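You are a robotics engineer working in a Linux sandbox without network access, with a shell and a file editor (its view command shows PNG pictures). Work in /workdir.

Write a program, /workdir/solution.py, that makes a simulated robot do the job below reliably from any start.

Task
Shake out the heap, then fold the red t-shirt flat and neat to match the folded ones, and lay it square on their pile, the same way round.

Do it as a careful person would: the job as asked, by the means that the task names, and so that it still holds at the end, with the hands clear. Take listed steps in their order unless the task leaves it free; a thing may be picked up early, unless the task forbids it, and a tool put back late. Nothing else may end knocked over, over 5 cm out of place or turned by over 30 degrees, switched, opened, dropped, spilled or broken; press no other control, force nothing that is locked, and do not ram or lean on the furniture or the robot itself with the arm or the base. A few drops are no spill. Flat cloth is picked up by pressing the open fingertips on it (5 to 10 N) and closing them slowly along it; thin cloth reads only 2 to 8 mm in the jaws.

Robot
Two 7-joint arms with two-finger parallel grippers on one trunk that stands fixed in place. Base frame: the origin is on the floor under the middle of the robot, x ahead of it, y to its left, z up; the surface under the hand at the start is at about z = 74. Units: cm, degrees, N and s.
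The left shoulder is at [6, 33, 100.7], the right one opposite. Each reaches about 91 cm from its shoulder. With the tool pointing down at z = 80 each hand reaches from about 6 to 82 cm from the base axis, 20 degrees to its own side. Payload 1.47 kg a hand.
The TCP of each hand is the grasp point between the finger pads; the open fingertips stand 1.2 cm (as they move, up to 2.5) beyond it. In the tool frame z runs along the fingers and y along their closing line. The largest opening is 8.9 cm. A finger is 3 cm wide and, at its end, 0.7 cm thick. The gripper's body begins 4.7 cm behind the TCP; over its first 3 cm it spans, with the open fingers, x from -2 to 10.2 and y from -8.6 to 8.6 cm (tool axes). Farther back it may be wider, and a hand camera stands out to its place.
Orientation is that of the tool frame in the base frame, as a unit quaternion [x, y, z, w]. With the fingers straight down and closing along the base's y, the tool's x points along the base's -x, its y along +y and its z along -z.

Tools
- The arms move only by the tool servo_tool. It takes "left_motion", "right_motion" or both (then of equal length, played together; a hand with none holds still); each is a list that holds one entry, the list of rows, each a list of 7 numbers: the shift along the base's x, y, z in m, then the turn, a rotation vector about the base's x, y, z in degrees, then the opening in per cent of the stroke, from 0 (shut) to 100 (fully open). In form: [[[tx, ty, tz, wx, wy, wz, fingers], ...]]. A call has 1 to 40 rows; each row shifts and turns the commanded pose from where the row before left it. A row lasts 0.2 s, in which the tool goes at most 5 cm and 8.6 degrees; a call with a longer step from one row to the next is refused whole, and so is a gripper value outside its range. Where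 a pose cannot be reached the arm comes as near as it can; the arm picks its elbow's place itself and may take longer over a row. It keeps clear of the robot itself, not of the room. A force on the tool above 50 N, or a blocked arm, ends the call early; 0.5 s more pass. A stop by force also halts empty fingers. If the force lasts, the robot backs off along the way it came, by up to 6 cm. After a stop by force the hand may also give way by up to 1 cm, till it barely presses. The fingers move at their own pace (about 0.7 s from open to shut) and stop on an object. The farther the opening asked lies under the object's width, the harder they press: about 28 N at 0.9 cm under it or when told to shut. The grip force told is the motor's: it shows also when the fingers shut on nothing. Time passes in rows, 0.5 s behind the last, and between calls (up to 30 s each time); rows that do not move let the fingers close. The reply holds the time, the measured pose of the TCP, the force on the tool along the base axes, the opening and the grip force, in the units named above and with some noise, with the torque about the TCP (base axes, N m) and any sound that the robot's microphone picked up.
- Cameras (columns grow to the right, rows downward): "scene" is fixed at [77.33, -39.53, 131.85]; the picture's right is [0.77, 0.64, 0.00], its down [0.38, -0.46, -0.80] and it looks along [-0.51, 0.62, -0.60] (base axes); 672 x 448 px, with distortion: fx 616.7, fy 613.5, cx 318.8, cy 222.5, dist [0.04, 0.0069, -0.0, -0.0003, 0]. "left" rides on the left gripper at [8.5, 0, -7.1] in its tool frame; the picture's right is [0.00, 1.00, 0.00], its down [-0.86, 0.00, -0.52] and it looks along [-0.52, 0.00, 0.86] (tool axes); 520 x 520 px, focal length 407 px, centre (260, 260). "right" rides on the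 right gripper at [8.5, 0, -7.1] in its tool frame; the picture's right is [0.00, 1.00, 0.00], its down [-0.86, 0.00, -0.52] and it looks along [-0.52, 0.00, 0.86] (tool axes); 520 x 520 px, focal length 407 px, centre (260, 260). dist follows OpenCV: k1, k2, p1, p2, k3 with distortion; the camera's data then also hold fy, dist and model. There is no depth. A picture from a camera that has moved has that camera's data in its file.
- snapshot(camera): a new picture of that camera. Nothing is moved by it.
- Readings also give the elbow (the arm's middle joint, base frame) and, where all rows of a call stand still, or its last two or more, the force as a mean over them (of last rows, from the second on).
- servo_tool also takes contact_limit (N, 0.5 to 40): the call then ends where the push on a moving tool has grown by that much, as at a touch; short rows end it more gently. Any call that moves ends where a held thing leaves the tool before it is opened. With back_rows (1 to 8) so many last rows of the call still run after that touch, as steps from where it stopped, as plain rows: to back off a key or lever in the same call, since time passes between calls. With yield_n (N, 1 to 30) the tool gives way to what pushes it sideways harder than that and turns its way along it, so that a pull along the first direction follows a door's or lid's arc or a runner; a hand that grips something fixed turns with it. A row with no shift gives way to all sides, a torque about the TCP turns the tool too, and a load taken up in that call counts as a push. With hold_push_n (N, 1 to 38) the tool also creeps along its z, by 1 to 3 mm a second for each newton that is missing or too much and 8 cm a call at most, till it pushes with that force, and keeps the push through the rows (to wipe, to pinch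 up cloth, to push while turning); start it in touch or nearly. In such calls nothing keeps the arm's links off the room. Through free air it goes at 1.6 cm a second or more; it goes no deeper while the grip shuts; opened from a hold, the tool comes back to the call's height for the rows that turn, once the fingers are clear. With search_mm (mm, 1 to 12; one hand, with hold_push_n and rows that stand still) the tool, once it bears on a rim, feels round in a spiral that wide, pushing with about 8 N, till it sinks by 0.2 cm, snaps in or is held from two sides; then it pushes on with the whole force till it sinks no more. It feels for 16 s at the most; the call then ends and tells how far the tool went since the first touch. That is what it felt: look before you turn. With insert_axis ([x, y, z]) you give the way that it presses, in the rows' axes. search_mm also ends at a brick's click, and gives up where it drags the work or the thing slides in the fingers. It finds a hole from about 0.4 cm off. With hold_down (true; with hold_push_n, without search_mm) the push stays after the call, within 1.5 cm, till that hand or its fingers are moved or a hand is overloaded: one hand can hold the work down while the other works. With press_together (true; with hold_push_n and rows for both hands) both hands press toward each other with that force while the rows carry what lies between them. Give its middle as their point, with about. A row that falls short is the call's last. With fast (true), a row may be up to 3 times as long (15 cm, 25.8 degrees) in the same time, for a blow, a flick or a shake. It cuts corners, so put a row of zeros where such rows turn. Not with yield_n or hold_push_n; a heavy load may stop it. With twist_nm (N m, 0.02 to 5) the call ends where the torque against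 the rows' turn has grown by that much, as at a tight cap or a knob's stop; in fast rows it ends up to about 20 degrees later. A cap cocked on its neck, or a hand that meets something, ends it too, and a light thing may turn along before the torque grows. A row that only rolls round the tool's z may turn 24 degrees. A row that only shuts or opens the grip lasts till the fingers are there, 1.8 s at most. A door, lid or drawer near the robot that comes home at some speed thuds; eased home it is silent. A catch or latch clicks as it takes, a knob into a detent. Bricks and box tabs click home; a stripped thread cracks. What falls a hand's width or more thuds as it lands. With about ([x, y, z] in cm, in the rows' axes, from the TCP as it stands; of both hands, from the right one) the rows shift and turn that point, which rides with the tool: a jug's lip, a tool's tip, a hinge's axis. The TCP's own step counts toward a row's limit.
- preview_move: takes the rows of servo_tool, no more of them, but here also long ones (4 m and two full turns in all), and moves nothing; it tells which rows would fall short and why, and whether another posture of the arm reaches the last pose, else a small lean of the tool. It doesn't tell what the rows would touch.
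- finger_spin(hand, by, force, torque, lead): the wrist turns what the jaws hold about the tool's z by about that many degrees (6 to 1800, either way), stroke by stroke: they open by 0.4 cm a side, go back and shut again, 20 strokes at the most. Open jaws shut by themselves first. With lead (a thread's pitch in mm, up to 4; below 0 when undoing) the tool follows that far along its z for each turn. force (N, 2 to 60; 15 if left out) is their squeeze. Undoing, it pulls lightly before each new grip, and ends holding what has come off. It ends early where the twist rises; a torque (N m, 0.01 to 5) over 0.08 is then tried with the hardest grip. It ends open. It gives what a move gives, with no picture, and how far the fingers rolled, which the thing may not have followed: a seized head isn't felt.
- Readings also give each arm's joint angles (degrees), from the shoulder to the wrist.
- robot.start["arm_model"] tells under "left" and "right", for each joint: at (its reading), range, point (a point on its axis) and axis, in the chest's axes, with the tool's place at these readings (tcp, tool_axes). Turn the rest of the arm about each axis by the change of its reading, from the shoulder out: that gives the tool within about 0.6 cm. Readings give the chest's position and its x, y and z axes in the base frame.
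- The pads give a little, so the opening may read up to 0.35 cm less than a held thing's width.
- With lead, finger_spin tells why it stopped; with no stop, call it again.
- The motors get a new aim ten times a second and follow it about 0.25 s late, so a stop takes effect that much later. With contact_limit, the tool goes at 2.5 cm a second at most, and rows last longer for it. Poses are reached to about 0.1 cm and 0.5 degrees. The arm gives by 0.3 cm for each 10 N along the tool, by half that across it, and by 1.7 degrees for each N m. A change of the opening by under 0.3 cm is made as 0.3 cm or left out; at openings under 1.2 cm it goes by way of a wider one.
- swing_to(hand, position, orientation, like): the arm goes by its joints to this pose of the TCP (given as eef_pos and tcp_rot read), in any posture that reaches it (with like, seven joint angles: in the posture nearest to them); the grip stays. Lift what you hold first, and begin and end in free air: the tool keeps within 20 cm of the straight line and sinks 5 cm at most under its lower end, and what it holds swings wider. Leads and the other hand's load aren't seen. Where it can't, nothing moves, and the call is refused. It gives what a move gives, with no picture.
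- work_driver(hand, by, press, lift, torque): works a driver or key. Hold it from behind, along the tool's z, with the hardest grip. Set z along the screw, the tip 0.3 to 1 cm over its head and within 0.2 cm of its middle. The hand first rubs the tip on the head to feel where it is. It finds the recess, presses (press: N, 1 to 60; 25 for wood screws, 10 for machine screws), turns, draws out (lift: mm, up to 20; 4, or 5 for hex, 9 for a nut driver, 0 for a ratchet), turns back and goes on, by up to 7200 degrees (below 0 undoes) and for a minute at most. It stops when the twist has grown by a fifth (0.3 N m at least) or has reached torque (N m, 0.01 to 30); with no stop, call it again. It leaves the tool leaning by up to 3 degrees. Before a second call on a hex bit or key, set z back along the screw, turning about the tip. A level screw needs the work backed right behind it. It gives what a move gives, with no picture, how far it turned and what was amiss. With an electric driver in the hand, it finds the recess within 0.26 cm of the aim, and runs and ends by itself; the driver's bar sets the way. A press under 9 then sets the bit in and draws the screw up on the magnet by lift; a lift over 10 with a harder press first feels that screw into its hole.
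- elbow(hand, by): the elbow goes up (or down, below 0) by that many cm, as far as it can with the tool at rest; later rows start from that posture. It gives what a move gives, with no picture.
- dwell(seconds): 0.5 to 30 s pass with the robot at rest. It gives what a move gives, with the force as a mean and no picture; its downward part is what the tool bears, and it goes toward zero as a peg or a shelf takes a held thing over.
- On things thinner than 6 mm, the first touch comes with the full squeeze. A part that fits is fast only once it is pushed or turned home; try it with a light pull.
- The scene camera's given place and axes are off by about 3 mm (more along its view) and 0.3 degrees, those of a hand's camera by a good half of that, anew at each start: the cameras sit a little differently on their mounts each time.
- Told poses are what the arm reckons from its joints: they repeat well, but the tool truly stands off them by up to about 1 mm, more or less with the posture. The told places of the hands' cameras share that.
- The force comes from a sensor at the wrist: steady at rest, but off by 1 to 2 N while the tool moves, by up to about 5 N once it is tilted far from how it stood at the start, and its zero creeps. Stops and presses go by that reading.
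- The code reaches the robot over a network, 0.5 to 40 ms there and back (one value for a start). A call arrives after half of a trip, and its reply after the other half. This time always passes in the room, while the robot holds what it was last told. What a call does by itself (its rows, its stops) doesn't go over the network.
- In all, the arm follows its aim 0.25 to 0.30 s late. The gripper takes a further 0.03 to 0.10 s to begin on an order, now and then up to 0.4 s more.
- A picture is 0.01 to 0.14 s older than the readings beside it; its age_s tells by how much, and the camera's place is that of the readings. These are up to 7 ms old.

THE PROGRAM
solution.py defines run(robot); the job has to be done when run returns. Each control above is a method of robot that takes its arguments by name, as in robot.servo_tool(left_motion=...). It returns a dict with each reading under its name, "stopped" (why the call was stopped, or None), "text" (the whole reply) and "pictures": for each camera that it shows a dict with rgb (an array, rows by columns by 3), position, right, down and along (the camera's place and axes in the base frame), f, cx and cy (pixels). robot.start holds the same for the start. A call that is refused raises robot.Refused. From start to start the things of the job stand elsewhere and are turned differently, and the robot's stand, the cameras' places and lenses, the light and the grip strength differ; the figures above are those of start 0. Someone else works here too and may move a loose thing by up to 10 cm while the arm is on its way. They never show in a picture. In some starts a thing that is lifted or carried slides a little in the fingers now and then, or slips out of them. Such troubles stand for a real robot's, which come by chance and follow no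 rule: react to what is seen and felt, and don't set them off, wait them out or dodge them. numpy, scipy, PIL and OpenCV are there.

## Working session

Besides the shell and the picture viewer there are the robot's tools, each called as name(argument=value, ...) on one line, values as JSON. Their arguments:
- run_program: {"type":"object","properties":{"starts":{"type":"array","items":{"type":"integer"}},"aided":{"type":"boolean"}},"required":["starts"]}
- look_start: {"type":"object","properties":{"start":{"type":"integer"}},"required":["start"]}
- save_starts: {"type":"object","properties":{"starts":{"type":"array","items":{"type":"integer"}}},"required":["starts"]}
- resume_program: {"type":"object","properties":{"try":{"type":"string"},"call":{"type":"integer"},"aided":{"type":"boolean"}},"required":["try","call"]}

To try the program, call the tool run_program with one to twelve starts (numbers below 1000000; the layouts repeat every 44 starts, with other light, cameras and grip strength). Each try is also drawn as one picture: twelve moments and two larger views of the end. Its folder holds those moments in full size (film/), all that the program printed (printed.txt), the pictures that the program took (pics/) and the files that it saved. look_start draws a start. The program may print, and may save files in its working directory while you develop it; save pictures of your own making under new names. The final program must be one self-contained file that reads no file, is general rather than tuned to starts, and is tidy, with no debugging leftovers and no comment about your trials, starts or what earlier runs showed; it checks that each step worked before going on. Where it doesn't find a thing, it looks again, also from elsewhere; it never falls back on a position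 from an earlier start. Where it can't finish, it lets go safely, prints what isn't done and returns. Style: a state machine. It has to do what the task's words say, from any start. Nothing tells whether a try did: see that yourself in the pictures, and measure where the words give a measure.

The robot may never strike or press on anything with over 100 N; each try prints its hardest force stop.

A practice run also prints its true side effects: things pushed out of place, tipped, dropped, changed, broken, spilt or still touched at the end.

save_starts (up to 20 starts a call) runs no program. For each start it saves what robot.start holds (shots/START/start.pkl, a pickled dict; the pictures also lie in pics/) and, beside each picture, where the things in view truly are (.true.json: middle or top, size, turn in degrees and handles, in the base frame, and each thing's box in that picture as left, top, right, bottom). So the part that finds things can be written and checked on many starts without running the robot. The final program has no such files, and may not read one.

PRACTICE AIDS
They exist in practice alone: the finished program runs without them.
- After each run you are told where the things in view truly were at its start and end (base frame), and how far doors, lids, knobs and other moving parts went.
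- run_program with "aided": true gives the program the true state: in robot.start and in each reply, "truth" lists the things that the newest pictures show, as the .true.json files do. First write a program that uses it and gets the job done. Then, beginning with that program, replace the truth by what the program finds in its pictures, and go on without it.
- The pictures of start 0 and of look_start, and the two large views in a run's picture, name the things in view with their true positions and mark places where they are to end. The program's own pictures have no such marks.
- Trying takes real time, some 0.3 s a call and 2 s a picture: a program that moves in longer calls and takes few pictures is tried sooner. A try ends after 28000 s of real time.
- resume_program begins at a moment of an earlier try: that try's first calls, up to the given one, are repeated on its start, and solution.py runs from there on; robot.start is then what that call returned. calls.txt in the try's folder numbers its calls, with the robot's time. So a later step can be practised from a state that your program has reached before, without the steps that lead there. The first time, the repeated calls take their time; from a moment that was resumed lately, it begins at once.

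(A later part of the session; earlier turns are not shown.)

```bash
cd /workdir && sed -n 420,640p src/job.py; cat src/dev.py; cat src/main.py; cat build.sh; cat tmp/mkmain.py; cat tmp/sheet.py
```

```text
            position, rot, _ = self.lookout(side)
            position[1] = 22 if side == 'left' else -48
            hands.swing(side, position, rot, 0)
        pictures = [hands.picture(s) for s in SIDES]
        self.table = Table(pictures)
        print('table', vars(self.table))
        self.pile = self.pile_in(pictures[1]) or self.look_at_pile(Frame((self.table.near + 28, -45), 0), leeway=180)
        return 'shake_out'

    def shake_out(self):
        """Hangs the shirt from one end, takes the end that hung lowest with the other hand and lays it out between them."""
        hands, table = self.hands, self.table
        view = self.look()
        frame = view.open_shoulders()
        if frame:
            # Face down, a sleeve goes to the hand of the other side: that turns the shirt over.
            sleeve = 'right' if view.shows_front or frame.angle < 0 else 'left'
            first = sleeve if view.shows_front else OTHER[sleeve]
            score = frame.local(view.points) @ (0.4, SIGN[sleeve])
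        else:
            score = np.linalg.norm(view.points - view.points.mean(0), axis=1)
            first = 'right' if np.linalg.norm(view.tip(score)[0] - shoulder('right')[:2]) < 72 else 'left'
        second, sign = OTHER[first], SIGN[first]
        spot, way = view.tip(score)
        note(self, 'heap', spots=[spot])
        self.pinch({first: (spot, perp(way))}, 6.0, flips=[90])
        x = float(np.clip(table.near + 22, 44, 50))
        y = self.free_middle() - (12 if first == 'right' else 0)
        self.raise_hands([first], 14)
        self.yaw[first] = -30.0 * sign
        hands.follow({second: [(vec(40, y - 50 * sign, 135), aim(0, 50))]})
        self.carry({first: [at(spot, 112), (x, y, 162)]})
        self.shake([first], 3)
        self.carry({first: [(x, y, 152), (x, y + 34 * sign, 116)]})
        hands.follow({second: [(vec(x - 6, y - 10 * sign, 122), aim(0, 35))]})
        view = View([hands.picture(second)], table, self.pile)
        self.view = view  # dev
        spot, way = view.tip(np.linalg.norm(view.points - hands.pos(first)[:2], axis=1), 2.2)
        note(self, 'tail', spots=[spot])
        self.pinch({second: (spot, perp(way))})
        self.raise_hands([second], 15)
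        self.yaw = {s: 0.0 for s in SIDES}
        y = self.free_middle()
        self.carry_line([(x + 4, y, 132)], min(np.linalg.norm(hands.pos('left') - hands.pos('right')) + 10, 64))
        span = self.tighten(26) - 3
        say('D span', round(span + 3, 1))
        self.carry_line([(x + 4, y, 132)], span)
        self.shake(SIDES, 2)
        end = max(table.near + 3, 28)
        y = min(y, table.left - 6 - span / 2)
        self.carry_line([(end + 43, y, 120), (end + 6, y, 86), (end, y, 80)], span)
        self.let_go(SIDES)
        return 'spread'

    def spread(self):
        """Shakes the shirt by its shoulders and draws it over the table's near edge, face up."""
        table = self.table
        view = self.look()
        frame = view.open_shoulders()
        if not frame or not view.shows_front:
            note(self, 'diag')
            return 'shake_out'
        spots = {}
        for side in SIDES:
            spot = frame.world((-7.3, SIGN[side] * 19.5))
            if side == 'right' and VAR['grip']: spot = frame.world((-6.5, -17.0))  # dev
            spots[side] = spot + min(view.lane(spot, frame.up)[1] - 1.2, 0) * frame.up
        note(self, 'diag', polys=[frame.world(SHIRT.corners)], spots=spots.values())
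        self.pinch({s: (spots[s], frame.up) for s in SIDES}, later_turn=-frame.angle)
        y = self.free_middle()
        self.raise_hands(SIDES, 9)
        self.swing_line(vec(42, y, 146), np.linalg.norm(self.held_line()) - 2)
        span = self.tighten(9, 2.5) - 1.5
        print('S span', round(span + 1.5, 1))
        self.carry_line([(42, y, 148)], span)
        self.shake(SIDES, 3)
        snap(self, 'scene')
        edge = table.near
        start, end = max(edge - 6, 16), min(table.far - 14, 77)
        self.carry_line([(start, y, 140), (start, y, 118), (edge + 22, y, 110), (end - 8, y, 88), (end, y, 78)], span)
        self.let_go(SIDES)
        self.laid = Frame((end + 7.3, y), 0)
        return 'fold_half'

    def fold_half(self):
        """Lifts the shirt by its sides at the waist, so that the hem falls in behind, and lays it down again."""
        table = self.table
        view = self.look()
        frame = view.spread_shirt(self.laid)
        if not frame:
            note(self, 'flat')
            return 'spread'
        up, across = frame.up, perp(frame.up)
        middle = frame.world((1.0 - FOLD_LENGTH, 0))
        low, high = view.lane(middle, across)
        spots = {'left': middle + (high - 2.0) * across, 'right': middle + (low + 2.0) * across}
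        note(self, 'flat', polys=[frame.world(SHIRT.corners)], spots=spots.values())
        middle, span = (spots['left'] + spots['right']) / 2, high - low - 3.5
        x, y = max(table.near + 3, 28), min(table.left - 26, 23)
        self.pinch({s: (spots[s], up) for s in SIDES}, later_turn=-frame.angle)
        self.carry_line([at(middle + 2 * up, 86), at(middle + 8 * up, 102), at(middle + 10 * up, 116)], span, across)
        self.swing_line(vec(x + 22, y, 126), span)
        span = self.tighten(5, 2.5) - 0.5
        print('H span', round(span, 1))
        self.shake(SIDES, 2, 9.0)
        snap(self, 'scene')
        start = min(x + 46, table.far - 9)
        self.carry_line([(start, y, 115)], span)
        self.carry_line([(start - 4, y, 106), (x + 10, y, 82), (x, y, 77.5)], span, lean={s: vec(25, 0) for s in SIDES})
        self.let_go(SIDES, 3.5)
        return 'draw_pile'

    def draw_pile(self):
        """Slides the pile to where both hands reach over it."""
        view = self.look(TABLE_Z + 0.7)
        note(self, 'halved')
        if not view.halved_shirt(self.slack()):
            return 'start_over'
        self.pile = self.look_at_pile(self.pile)
        self.home = self.home or self.pile
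        for y in range(-33, -46, -1):
            goal = Frame((max(self.table.near + 24, 47), y), -35)
            if not np.any(view.mask & polygon_mask(goal.world(FOLDED.corners), 3.5)):
                break
        if self.slide_pile(goal, loaded=False) > 5:
            raise Setback('the pile is not within reach')
        return 'fold_sides'

    def fold_sides(self):
        """Lifts the shirt by its right fold line and lays it on the pile to and fro, which turns both sides under."""
        view = self.look(TABLE_Z + 0.7)
        frame = view.halved_shirt(self.slack() + 0.2)
        if not frame:
            return 'start_over'
        pile, up = self.pile, frame.up
        line = frame.world((0, -FOLD_WIDTH / 2))
        low, high = view.lane(line, up)
        ends = {'left': low + 2.0, 'right': high - VAR['inset']}
        spots = {s: line + ends[s] * up for s in SIDES}
        middle, span = (spots['left'] + spots['right']) / 2, ends['right'] - ends['left'] + 0.3
        note(self, 'half', polys=[frame.world(SHIRT.corners)], spots=spots.values())

        def place(inward, height):
            along = (ends['left'] + ends['right'] - low) / 2 + 0.2
            return at(pile.world((along, inward - FOLD_WIDTH / 2)), PILE_Z + 0.2 + height)

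        self.pinch({s: (spots[s], perp(up)) for s in SIDES}, later_turn=wrap(pile.angle - frame.angle))
        lean = {'left': vec(0, -25)}
        self.carry_line([at(middle + 2 * perp(up), 86), at(middle + 8 * perp(up), 104)], span, -up, lean=lean)
        self.swing_line(place(5, 56), span, -pile.up, lean)
        snap(self, 'scene')
        self.carry_line([place(7, 52), place(21, 37), place(32, 28.5), place(37, 27.5)], span, -pile.up, lean=lean)
        self.carry_line([place(27, 27.5), place(13.5, 18), place(5, 7), place(2.5, 4)], span, -pile.up)
        self.loaded = True
        self.let_go(SIDES, 3.5)
        return 'check_stack'

    def check_stack(self):
        self.withdraw(['left'])
        view = View([self.picture_from_above(self.pile.origin)], self.table, None, PILE_Z + 1.5)
        packet_report(self, view)  # dev
        if view.is_stacked(self.pile):
            return 'return_pile'
        if self.visits['check_stack'] < VAR['checks']:
            return 'start_over'
        self.faults.append('the shirt does not lie neatly on the pile')
        return 'return_pile'

    def start_over(self):
        """Takes the shirt off the pile and slides the pile back, which frees the table again."""
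        if self.loaded:
            self.withdraw()
            self.pinch({'right': (self.pile.world((13, -6)), perp(self.pile.up))}, floor=PILE_Z + 2)
            self.raise_hands(['right'], 20)
            self.loaded = False
            self.put_down()
        if self.home:
            self.withdraw()
            self.pile = self.look_at_pile(self.pile)
            self.slide_pile(self.home, loaded=False)
        return 'shake_out'

    def return_pile(self):
        if self.visits['return_pile'] > 1 or not self.loaded:
            self.withdraw()
            self.pile = self.look_at_pile(self.pile, PILE_Z + 1.2 * self.loaded)
        if self.slide_pile(self.home, self.loaded) > 3.5:
            raise Setback('the pile is not back in its place')
        return 'done'

    def give_up(self, state):
        if state == 'return_pile':
            self.faults.append('the pile is not back in its place')
            return 'done'
        self.faults.append('the shirt is not folded and stacked; stopped at ' + state.replace('_', ' '))
        return 'return_pile' if self.home else 'done'

    def run(self, state='survey'):
        while state != 'done':
            if self.visits[state] == self.MOST_VISITS:
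                state = self.give_up(state)
                continue
            self.visits[state] += 1
            if dev_state(self, state): return
            try:
                state = getattr(self, state)()
            except (Setback, self.hands.robot.Refused) as setback:
                say('SETBACK in', state, setback)
                if self.pile:
                    self.put_down()
        self.withdraw()
        for fault in self.faults:
            say('Not done:', fault)

# ---- development only
import time, pickle
np.set_printoptions(precision=1, suppress=True, linewidth=220)
T0 = time.time()
import builtins
def print(*a):
    with open('log.txt', 'a') as f: builtins.print(*a, file=f)
def say(*a):
    print(*a); builtins.print(*a)
_call = Hands.call
_N = [0]
def _logged(self, name, **a):
    t = time.time(); c = self.state['clock']
    r = _call(self, name, **a)
    _N[0] += 1
    s = self.state
    if name == 'snapshot':
        print(f"#{_N[0]} snap {a['camera']}")
        pickle.dump({'pic': r['pictures'][a['camera']], 'truth': r.get('truth'), 'state': {k: v for k, v in s.items() if k not in ('pictures', 'text', 'arm_model')}}, open(f"s{_N[0]:03d}_{a['camera']}.pkl", 'wb'))
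        return r
    n = max([len(v[0]) for k, v in a.items() if k.endswith('_motion')] or [0])
    o = {k: v for k, v in a.items() if not k.endswith('_motion') and name == 'servo_tool'}
    print(f"#{_N[0]} {name[:5]} n={n} {o or ''} t={s['clock']} (+{s['clock']-c:.1f}, wall {time.time()-t:.0f}/{time.time()-T0:.0f})", 'STOP ' + str(r['stopped']) if r.get('stopped') else '')
    for h in SIDES:
        if h + '_motion' in a or a.get('hand') == h:
            print(f"     {h[0]} {self.pos(h)} F{self.force(h)} w{self.width(h)} j{np.round(s[h+'_joint angles']).astype(int)} e{np.round(s[h+'_elbow']).astype(int)}")
    known = ('clock', 'left_', 'right_', 'chest', 'left joints allow', 'right joints allow')
    extra = [l for l in r['text'].split('\n') if not l.startswith(known)]
    if extra: print('     TEXT', ' | '.join(extra)[:400])
    return r
Hands.call = _logged
def truth(h):
    for t in h.state.get('truth') or []:
        if 'work' in t['name']: return t
def tell(h, tag=''):
    t = truth(h)
    print('==', tag, *([] if t is None else ['H', t['own_corners'][:2], 'S', t['own_corners'][2:], 'N', t['neck'], 'open', t['lies_open'], 'top', t['top_z']]))
def save_map(name, colour):
    cv2.imwrite(f'{_N[0]:03d}_{name}.png', colour[::-1, ::-1, ::-1])
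def snap(job, *cams):
    for c in cams: job.hands.picture(c)
    tell(job.hands)
def note(job, name, polys=(), spots=(), colour=None):
    tell(job.hands, name)
    S = 2
    im = cv2.resize(job.view.colour if colour is None else colour, None, fx=S, fy=S, interpolation=cv2.INTER_CUBIC)
    px = lambda P: np.round(((np.atleast_2d(P) - (X0, Y0)) / CELL * S + (S - 1) / 2)[:, ::-1]).astype(int)
    for P in polys: cv2.polylines(im, [px(P)], True, (0, 255, 0), 1)
    for p in spots: cv2.circle(im, tuple(int(v) for v in px(p)[0]), 4, (0, 255, 255), -1)
    t = job.table
    i0, i1 = max(int((t.near - 8 - X0) * 8), 0), int((t.far + 2 - X0) * 8)
    j1 = int((t.left + 6 - Y0) * 8); j0 = max(j1 - (1080 if name.startswith('p') else 760), 0)
    save_map(name, im[i0:i1, j0:j1])
def side_views(job):
    h, pile = job.hands, job.pile
    p = at(pile.origin + (-12, 42), 97)
    h.follow({'left': [(p + vec(0, 0, 20), aim(-50, 60), STROKE), (p, aim(-75, 85), STROKE)]})
    pic = h.picture('left'); cv2.imwrite(f'{_N[0]:03d}_side.png', pic['rgb'][130:430, :, ::-1])
    h.follow({'left': [(p + vec(0, 0, 20), aim(-50, 60), STROKE)]})
    job.withdraw(['left'])
def packet_report(job, view):
    job.view = view; pile = job.pile
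    L = np.array([view.lane(pile.world((0, v)), pile.up) for v in (11, 7, -7, -11)]); W = np.array([view.lane(pile.world((u, 0)), perp(pile.up)) for u in (-15, 0, 12)])
    say('near', L[:, 0], 'far', L[:, 1], 'right', W[:, 0], 'left', W[:, 1], 'top', (truth(job.hands) or {}).get('top_z'))
    note(job, 'packet', polys=[pile.world(FOLDED.corners)])
    if VAR['side']: side_views(job)
    if VAR['pat']:
        h = job.hands
        for k, u in enumerate((9, -9)):
            p = at(pile.world((u, -11.5)), PILE_Z + 8)
            yaw = pile.angle + 90
            if k == 0: job.hover('right', p, yaw, (0, 0), STROKE)
            h.follow({'right': [(p, aim(yaw), STROKE)]})
            h.follow({'right': [(p - vec(0, 0, 5.7), None)]}, step=1.5, rest=1)
            h.follow({'right': [(p, None)]})
        job.view = view = View([job.picture_from_above(pile.origin)], job.table, None, PILE_Z + 1.5)
        say('patted top', (truth(job.hands) or {}).get('top_z'))
        note(job, 'patted', polys=[pile.world(FOLDED.corners)])
        if VAR['side']: side_views(job)
VAR = dict(grip=0, inset=2.6, pat=0, side=1, checks=3, most=99, stop=None)
def dev_state(job, state):
    print('STATE', state)
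    return sum(job.visits.values()) > VAR['most'] or state == VAR['stop']

def run(robot):
    Job(robot).run()
#!/bin/bash
cd /workdir; cat src/lib.py src/job.py src/dev.py ${1:-src/main.py} > solution.py; python3 -c "import solution"; date
# mkmain.py "default dict" "{start: dict}"  -> tmp/main_v.py
import sys,pickle
base,per=eval(sys.argv[1]),eval(sys.argv[2])
sig={tuple(pickle.load(open(f'/workdir/shots/{k}/start.pkl','rb'))['left_eef_pos']):v for k,v in per.items()}
open('/workdir/tmp/main_v.py','w').write(f'''
def run(robot):
    VAR.update({base!r})
    for k, v in {sig!r}.items():
        if np.abs(np.array(k) - robot.start['left_eef_pos']).max() < 0.06: VAR.update(v)
    import os; print('VAR', VAR, os.getcwd())
    Job(robot).run()
''')
# contact sheet: sheet.py RUN kinds H W [starts...]; pictures of each start in time order, each start on new rows
import sys,glob,cv2,numpy as np,pickle,re,os
run,kinds,H,W=sys.argv[1],sys.argv[2].split(','),int(sys.argv[3]),int(sys.argv[4])
flow=os.environ.get('FLOW')
dirs=[f'/workdir/runs/{run}_start{k}' for k in sys.argv[5:]] or sorted(glob.glob(f'/workdir/runs/{run}_start*'),key=lambda d:int(d.split('start')[1]))
rows=[[]]
for d in dirs:
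    fs=[]
    for k in kinds:
        if k.startswith('scene'): fs+=sorted(glob.glob(f'{d}/s*_scene.pkl'))[int(k[5:]):][:1]
        else: fs+=glob.glob(f'{d}/[0-9]*_{k}.png')
    if not flow and rows[-1]: rows.append([])
    for f in sorted(fs,key=lambda f:int(re.search(r'(\d+)_[a-z]+\.p',f)[1])):
        if f.endswith('pkl'): im=pickle.load(open(f,'rb'))['pic']['rgb'][...,::-1].copy()
        else:
            im=cv2.imread(f)
            if re.search('_p[a-z]+.png',f):
                g=(im[...,1]==255)&(im[...,2]==0); i,j=np.nonzero(g); ci,cj=int(i.mean()),int(j.mean())
                im=np.pad(im,((220,220),(220,220),(0,0)))[ci+10:ci+430,cj+20:cj+420].copy()
        im=cv2.resize(im,(im.shape[1]*H//im.shape[0],H),interpolation=cv2.INTER_AREA)
        cv2.putText(im,d.split('start')[1]+' '+f.split('/')[-1][:-4],(3,14),0,0.5,(0,255,255),1)
        if sum(i.shape[1] for i in rows[-1])+im.shape[1]>W: rows.append([])
        rows[-1].append(im)
rows=[np.hstack(r) for r in rows if r]; w=max(r.shape[1] for r in rows)
cv2.imwrite('/workdir/tmp/m.png',np.vstack([np.pad(r,((0,0),(0,w-r.shape[1]),(0,0))) for r in rows]))
```

```bash
cd /workdir && ls runs | tr '\n' ' '; echo; cat tmp/t11.py; ls runs/017_start0
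```

```text
002_start1 005_start0 006_start0 006_start1 007_start0 007_start1 007_start2 007_start9 008_start0 009_start0 010_start0 011_start0 012_start0 013_start0 013_start1 013_start2 013_start9 014_start11 014_start12 014_start14 014_start15 014_start16 014_start17 014_start18 014_start19 014_start21 014_start22 014_start4 014_start6 015_start25 015_start27 015_start28 015_start30 015_start31 015_start32 015_start36 015_start37 015_start39 015_start41 015_start43 016_start0 016_start1 016_start2 016_start23 016_start30 016_start37 016_start6 016_start9 017_start0 017_start1 017_start16 017_start2 017_start20 017_start27 017_start30 017_start32 017_start34 017_start37 017_start6 017_start9 
import sys; sys.path[:0]=['/workdir']
import solution
from solution import *
import builtins,glob,re,os
solution.print=solution.say=lambda *a:None
P_=builtins.print
def letter(pics,T,pile,z):
    out=[]
    for p in pics:
        v=View([p],T,pile,z); L=v.lettering
        if len(L)<300: continue
        L=L[np.linalg.norm(L-np.median(L,axis=0),axis=1)<11]
        c=L.mean(0); e=np.linalg.svd(L-c,full_matrices=False)[2][0]; e=e*np.sign(e[1]); s=(L-c)@e
        out.append((*c,heading(-perp(e)),np.ptp(s),len(L)/16))
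    return np.array(out)
for d in sorted(glob.glob(f'/workdir/runs/{sys.argv[1]}_start*')):
    t=open(d+'/log.txt').read()
    T=Table.__new__(Table); vars(T).update(eval(re.search(r'table (\{.*\})',t)[1]))
    m=re.search(r'pile \[ *(\S+) +(\S+?) *\] (\S+)',t); pile=Frame((float(m[1]),float(m[2])),float(m[3]))
    P_(d, round(T.near), re.findall(r'S fit.*sides',t))
    for f in sorted(glob.glob(f'{d}/*_flat.png')+glob.glob(f'{d}/*_halved.png')):
            kind=f.split('_')[-1][:-4]
            n=int(os.path.basename(f)[:3]); z=74.7 if kind=='halved' else 74.4
            P=[pickle.load(open(f'{d}/s{n-1:03d}_left.pkl','rb'))['pic'],pickle.load(open(f'{d}/s{n:03d}_right.pkl','rb'))['pic']]
            v=View(P,T,pile,z); lt=letter(P,T,pile,z)
            if not len(lt): continue
            if kind=='flat':
                y=(T.left+max(pile.world(FOLDED.corners)[:,1].max(),T.left-80))/2
                c=v.collar_near(Frame((min(T.far-14,77)+7.3,y),0))
                if c is None: continue
                us=np.arange(-31,-45,-2.); E=np.array([v.lane(c.world((u,0)),perp(c.up)) for u in us])
                P_('  S collar',round(c.angle,1),'sides dir',c.angle+np.degrees(np.polyfit(us,E,1)[0]),'mid line',round(c.angle+np.degrees(E[3].mean()/us[3]),1),'print',lt[:,2],lt[:,3],c.local(lt[:,:2]).ravel())
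            else:
                fr=v.halved_shirt(10)
                if fr is None: continue
                c=v.collar_near(fr)
                P_('  H collar',round(c.angle,1),'fold',round(fr.angle,1),'print',lt[:,2],lt[:,3],c.local(lt[:,:2]).ravel())
004_pile.png
008_heap.png
019_tail.png
034_diag.png
051_flat.png
068_halved.png
071_heap.png
082_tail.png
097_diag.png
100_heap.png
111_tail.png
127_diag.png
130_heap.png
136_heap.png
147_tail.png
162_diag.png
calls.txt
film
film.png
log.txt
pics
printed.txt
s003_left.pkl
s004_right.pkl
s007_left.pkl
s008_right.pkl
s019_left.pkl
s033_left.pkl
s034_right.pkl
s045_scene.pkl
s050_left.pkl
s051_right.pkl
s061_scene.pkl
s067_left.pkl
s068_right.pkl
s070_left.pkl
s071_right.pkl
s082_left.pkl
s096_left.pkl
s097_right.pkl
s099_left.pkl
s100_right.pkl
s111_right.pkl
s126_left.pkl
s127_right.pkl
s129_left.pkl
s130_right.pkl
s135_left.pkl
s136_right.pkl
s147_left.pkl
s161_left.pkl
s162_right.pkl
solution.py
```

```bash
cd /workdir && python3 tmp/sheet.py 017 tail,diag,flat,halved 190 2000 0 2 16 1 6 32 && cp tmp/m.png tmp/m1.png && FLOW=1 python3 tmp/sheet.py 016 diag,flat,halved 230 2000 && cp tmp/m.png tmp/m2.png
```

```text
(no output)
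```

View /workdir/tmp/m1.png

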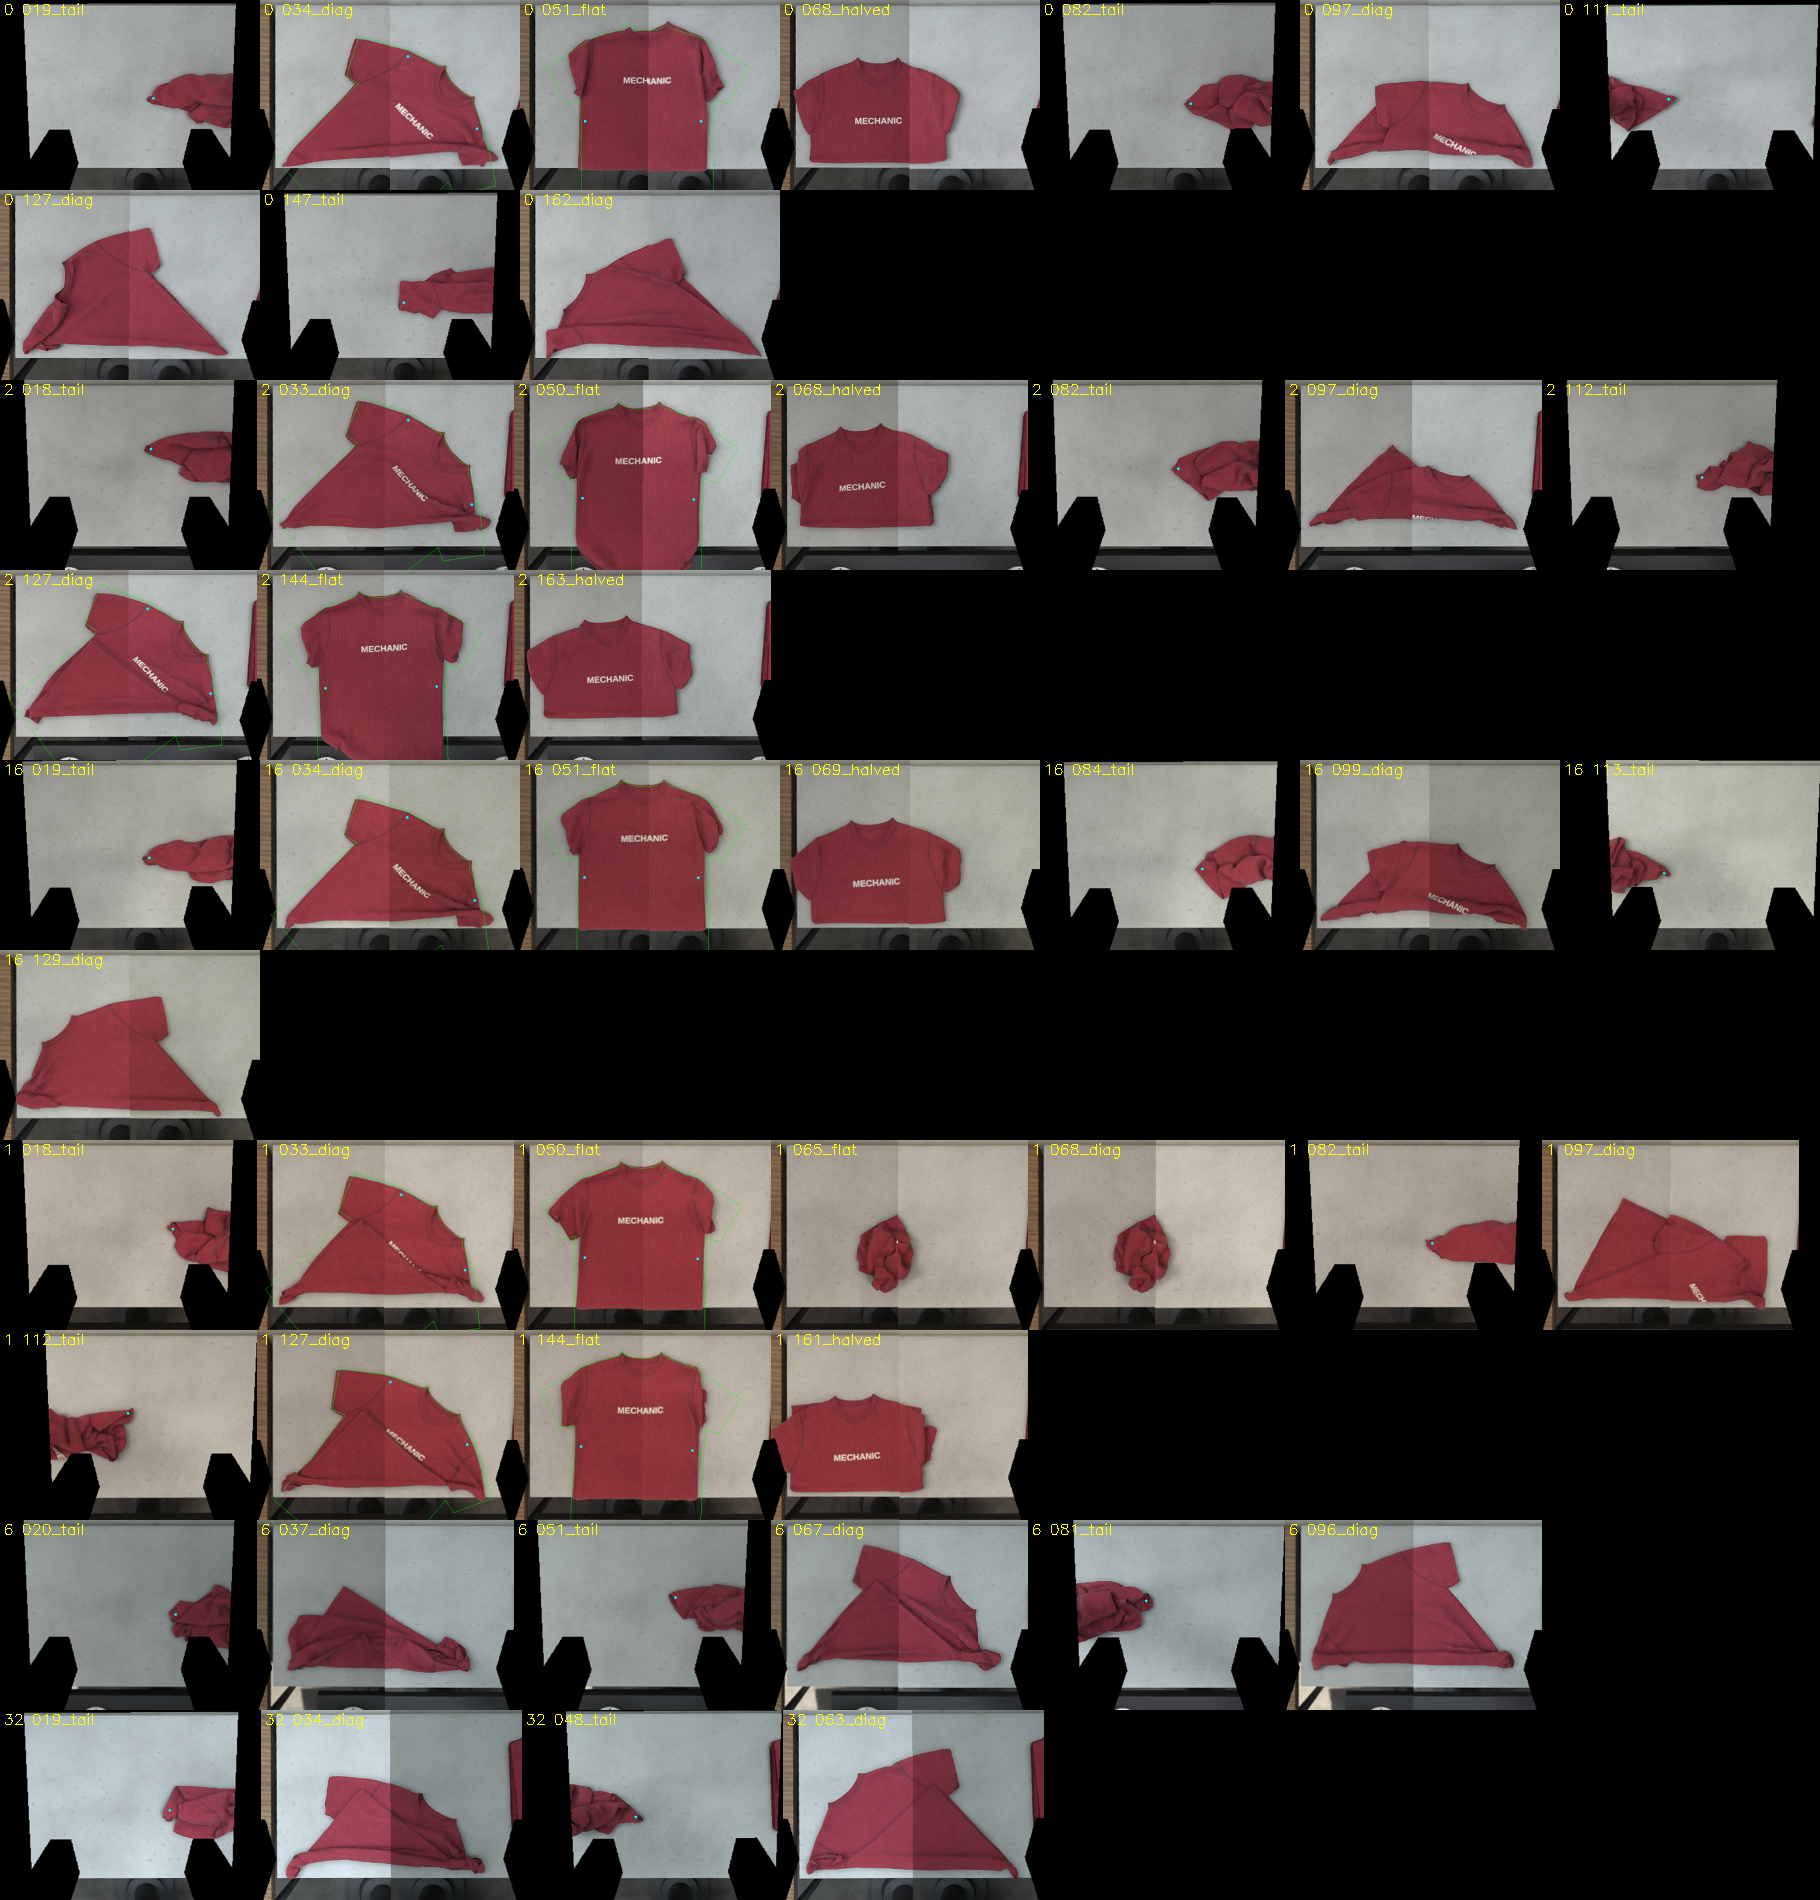

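View /workdir/tmp/m2.png

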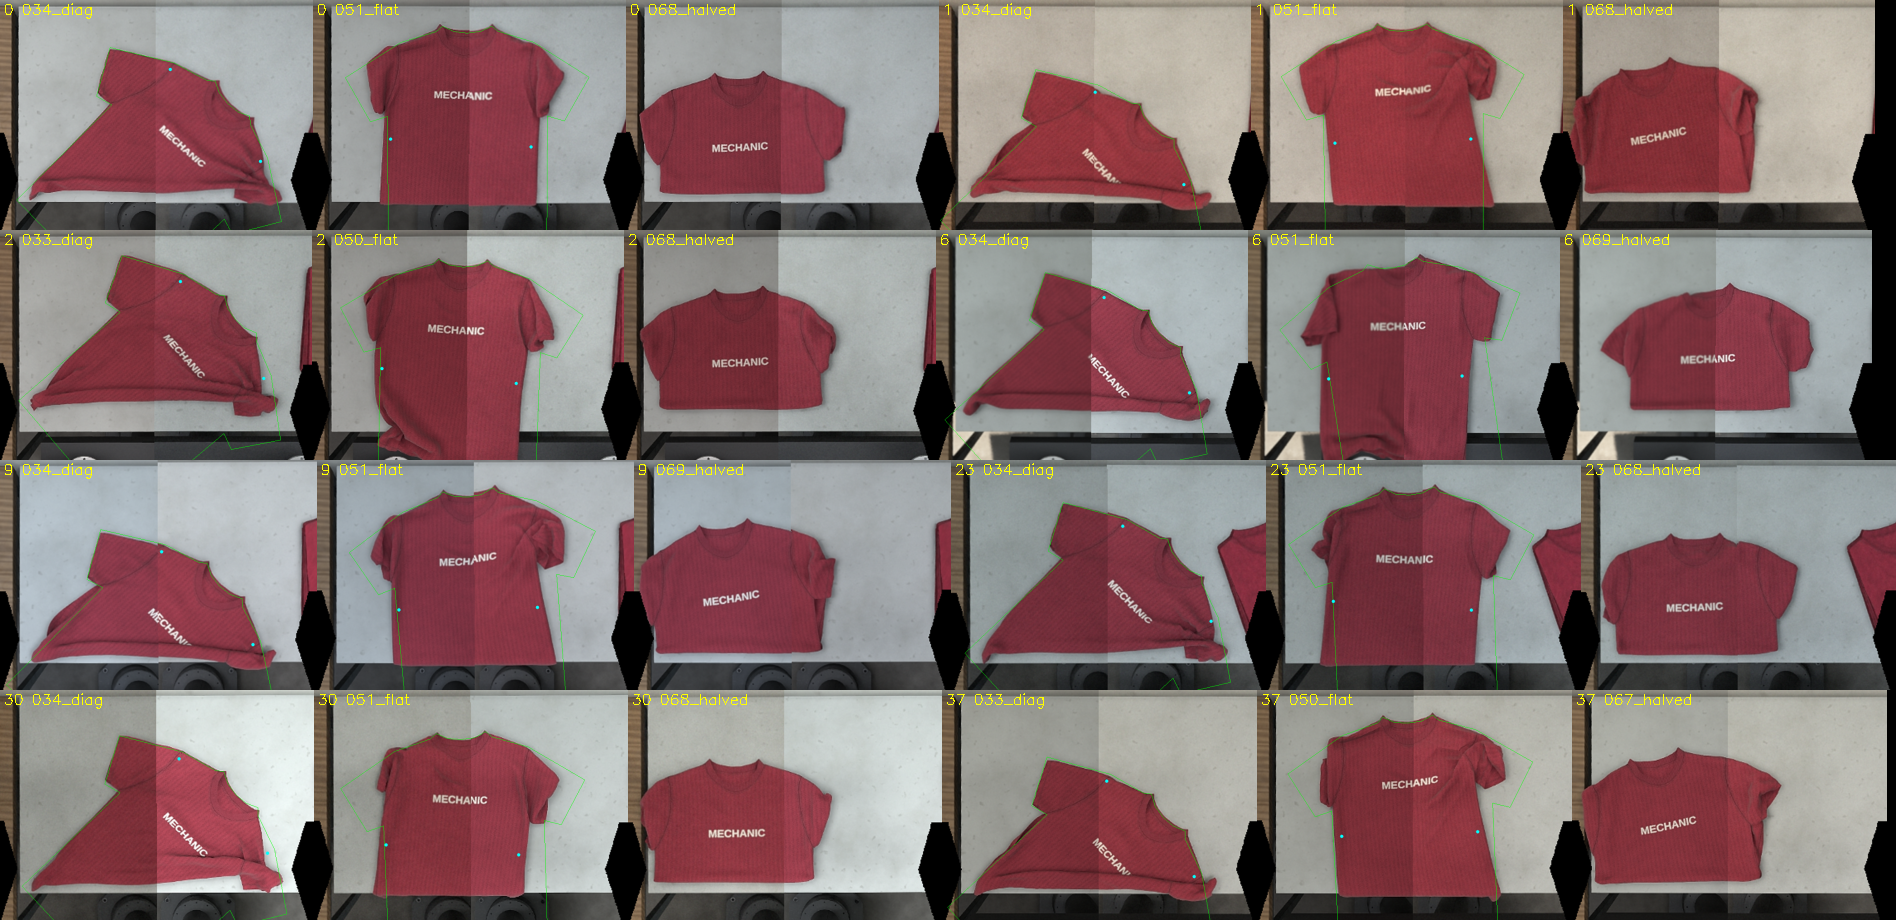

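```bash
cd /workdir && python3 tmp/sheet.py 017 flat,half,scene2,packet,side 230 2000 9 37 27 34 20 30; grep -h "top\|^H \|^S " runs/017_start{9,37,27,34,20,30}/printed.txt; for d in runs/01[4567]_start*; do echo $d $(grep -h "^pile" $d/log.txt | head -2 | cut -c1-28); done | awk 'NF>6' | head -30
```

```text
S [85.4  9.3] 6 slopes [ 0.   1.9 -2.3] width 43.3
H [77.8 13.2] 1 skew 6.7 length 41.2 sides [-16.1  33.1]
S [84.4  7.4] 3 slopes [ 0.  -5.7 -5.1] width 45.1
H [72.5 22.8] 0 skew -1.9 length 36.2 sides [-24.8  23. ]
H [72.4 22.8] 1 skew -1.2 length 36.1 sides [-24.5  23.5]
near [-17.7 -17.4 -17.3 -17.2] far [17.9 18.4 19.  17.1] right [-13.1 -13.3 -13.4] left [13.2 14.6 14.6] top 82.6
patted top 82.6
S [78.1  8.3] 1 slopes [ 0.  -1.7 -0.1] width 45.0
H [63.4 23.1] 2 skew 0.0 length 36.4 sides [-24.7  24.1]
H [63.4 23.1] 2 skew 0.0 length 36.5 sides [-24.5  24. ]
near [-18.7 -19.1 -19.1 -18.4] far [16.5 17.7 17.9 15.7] right [-12.9 -13.1 -13.5] left [12.9 14.  14. ] top 83.0
patted top 83.0
S [71.6  8.1] 2 slopes [ 0.  -3.6 -2.7] width 45.0
H [64.3 22.6] 1 skew 0.6 length 37.3 sides [-24.1  24.9]
H [64.3 22.6] 1 skew 0.7 length 37.3 sides [-24.1  24.9]
near [-17.7 -17.8 -17.9 -18.3] far [17.7 18.6 18.6 16.6] right [-13.  -14.2 -13.4] left [13.7 13.8 13.5] top 81.8
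patted top 81.8
S [85.9 19.7] 1 slopes [ 0.   4.3 -2. ] width 43.5
H [77.7 15.7] 1 skew 5.7 length 39.6 sides [-17.6  32.4]
S [85.2 18.5] -1 slopes [ 0.  -3.6 -4.8] width 46.0
H [73.3 23.7] 3 skew 0.2 length 35.9 sides [-24.1  24.7]
H [73.3 23.7] 3 skew 0.3 length 35.9 sides [-24.1  24.8]
near [-17.5 -17.3 -17.5 -17.7] far [16.8 18.2 17.8 15.7] right [-12.9 -13.1 -13.4] left [13.4 14.5 14.9] top 81.3
patted top 81.3
S [77.2  8.4] 4 slopes [ 0.  -6.3 -4.9] width 46.2
H [64.1 21.9] 1 skew 0.0 length 37.3 sides [-24.1  24.2]
H [64.1 21.9] 1 skew -0.3 length 37.3 sides [-24.2  23.9]
near [-20.4 -20.8 -19.5 -19.2] far [16.9 18.8 18.6 16.3] right [-13.  -13.4 -13.5] left [13.2 14.  13.7] top 83.1
patted top 83.1
S [83.5  6.9] 2 slopes [ 0.  -4.3 -1.5] width 44.6
H [72.8 22.1] -1 skew -0.7 length 36.2 sides [-24.2  24.3]
H [72.7 22.2] 0 skew -0.1 length 36.0 sides [-24.   24.5]
near [-18.3 -18.9 -18.9 -18. ] far [17.3 19.2 18.7 16.2] right [-12.9 -13.6 -13.3] left [13.6 14.3 14.3] top 82.6
patted top 82.6
runs/016_start0 pile [ 56.2 -51.5] -16.43280 pile [ 56.3 -51.6] -16.50143
runs/016_start1 pile [ 58.9 -55.2] -3.167494 pile [ 59. -55.2] -3.148213
runs/016_start2 pile [ 53.1 -48. ] -2.675356 pile [ 53.1 -47.9] -2.757162
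runs/016_start23 pile [ 54.9 -39.9] 20.431777 pile [ 55.1 -39.9] 20.180009
runs/016_start30 pile [ 59.9 -57.2] 6.3245505 pile [ 60. -57.3] 6.6239830
runs/016_start37 pile [ 51.9 -59.2] 0.4166872 pile [ 51.9 -59.5] 1.0879071
runs/016_start6 pile [ 42.9 -41.1] 1.6638663 pile [ 42.7 -41.1] 1.5119014
runs/016_start9 pile [ 60.6 -50.7] 1.3759984 pile [ 60.8 -50.7] 1.4016896
runs/017_start1 pile [ 58.8 -55.1] -3.173625 pile [ 59. -55.3] -3.104463
runs/017_start2 pile [ 53.1 -48. ] -2.718416 pile [ 53.1 -47.9] -2.750550
runs/017_start20 pile [ 49. -54.] 16.11284816 pile [ 49. -54.1] 16.605444
runs/017_start27 pile [ 47.9 -53.5] 5.9905815 pile [ 47.9 -53.6] 6.2974496
runs/017_start30 pile [ 59.9 -57.2] 6.3632919 pile [ 60. -57.4] 6.7159010
runs/017_start34 pile [ 59.8 -34.8] -11.93344 pile [ 60.1 -34.7] -12.60005
runs/017_start37 pile [ 51.9 -59.2] 0.3314793 pile [ 51.9 -59.6] 1.1564927
runs/017_start9 pile [ 60.6 -50.7] 1.3557082 pile [ 60.8 -50.7] 1.4071755
```

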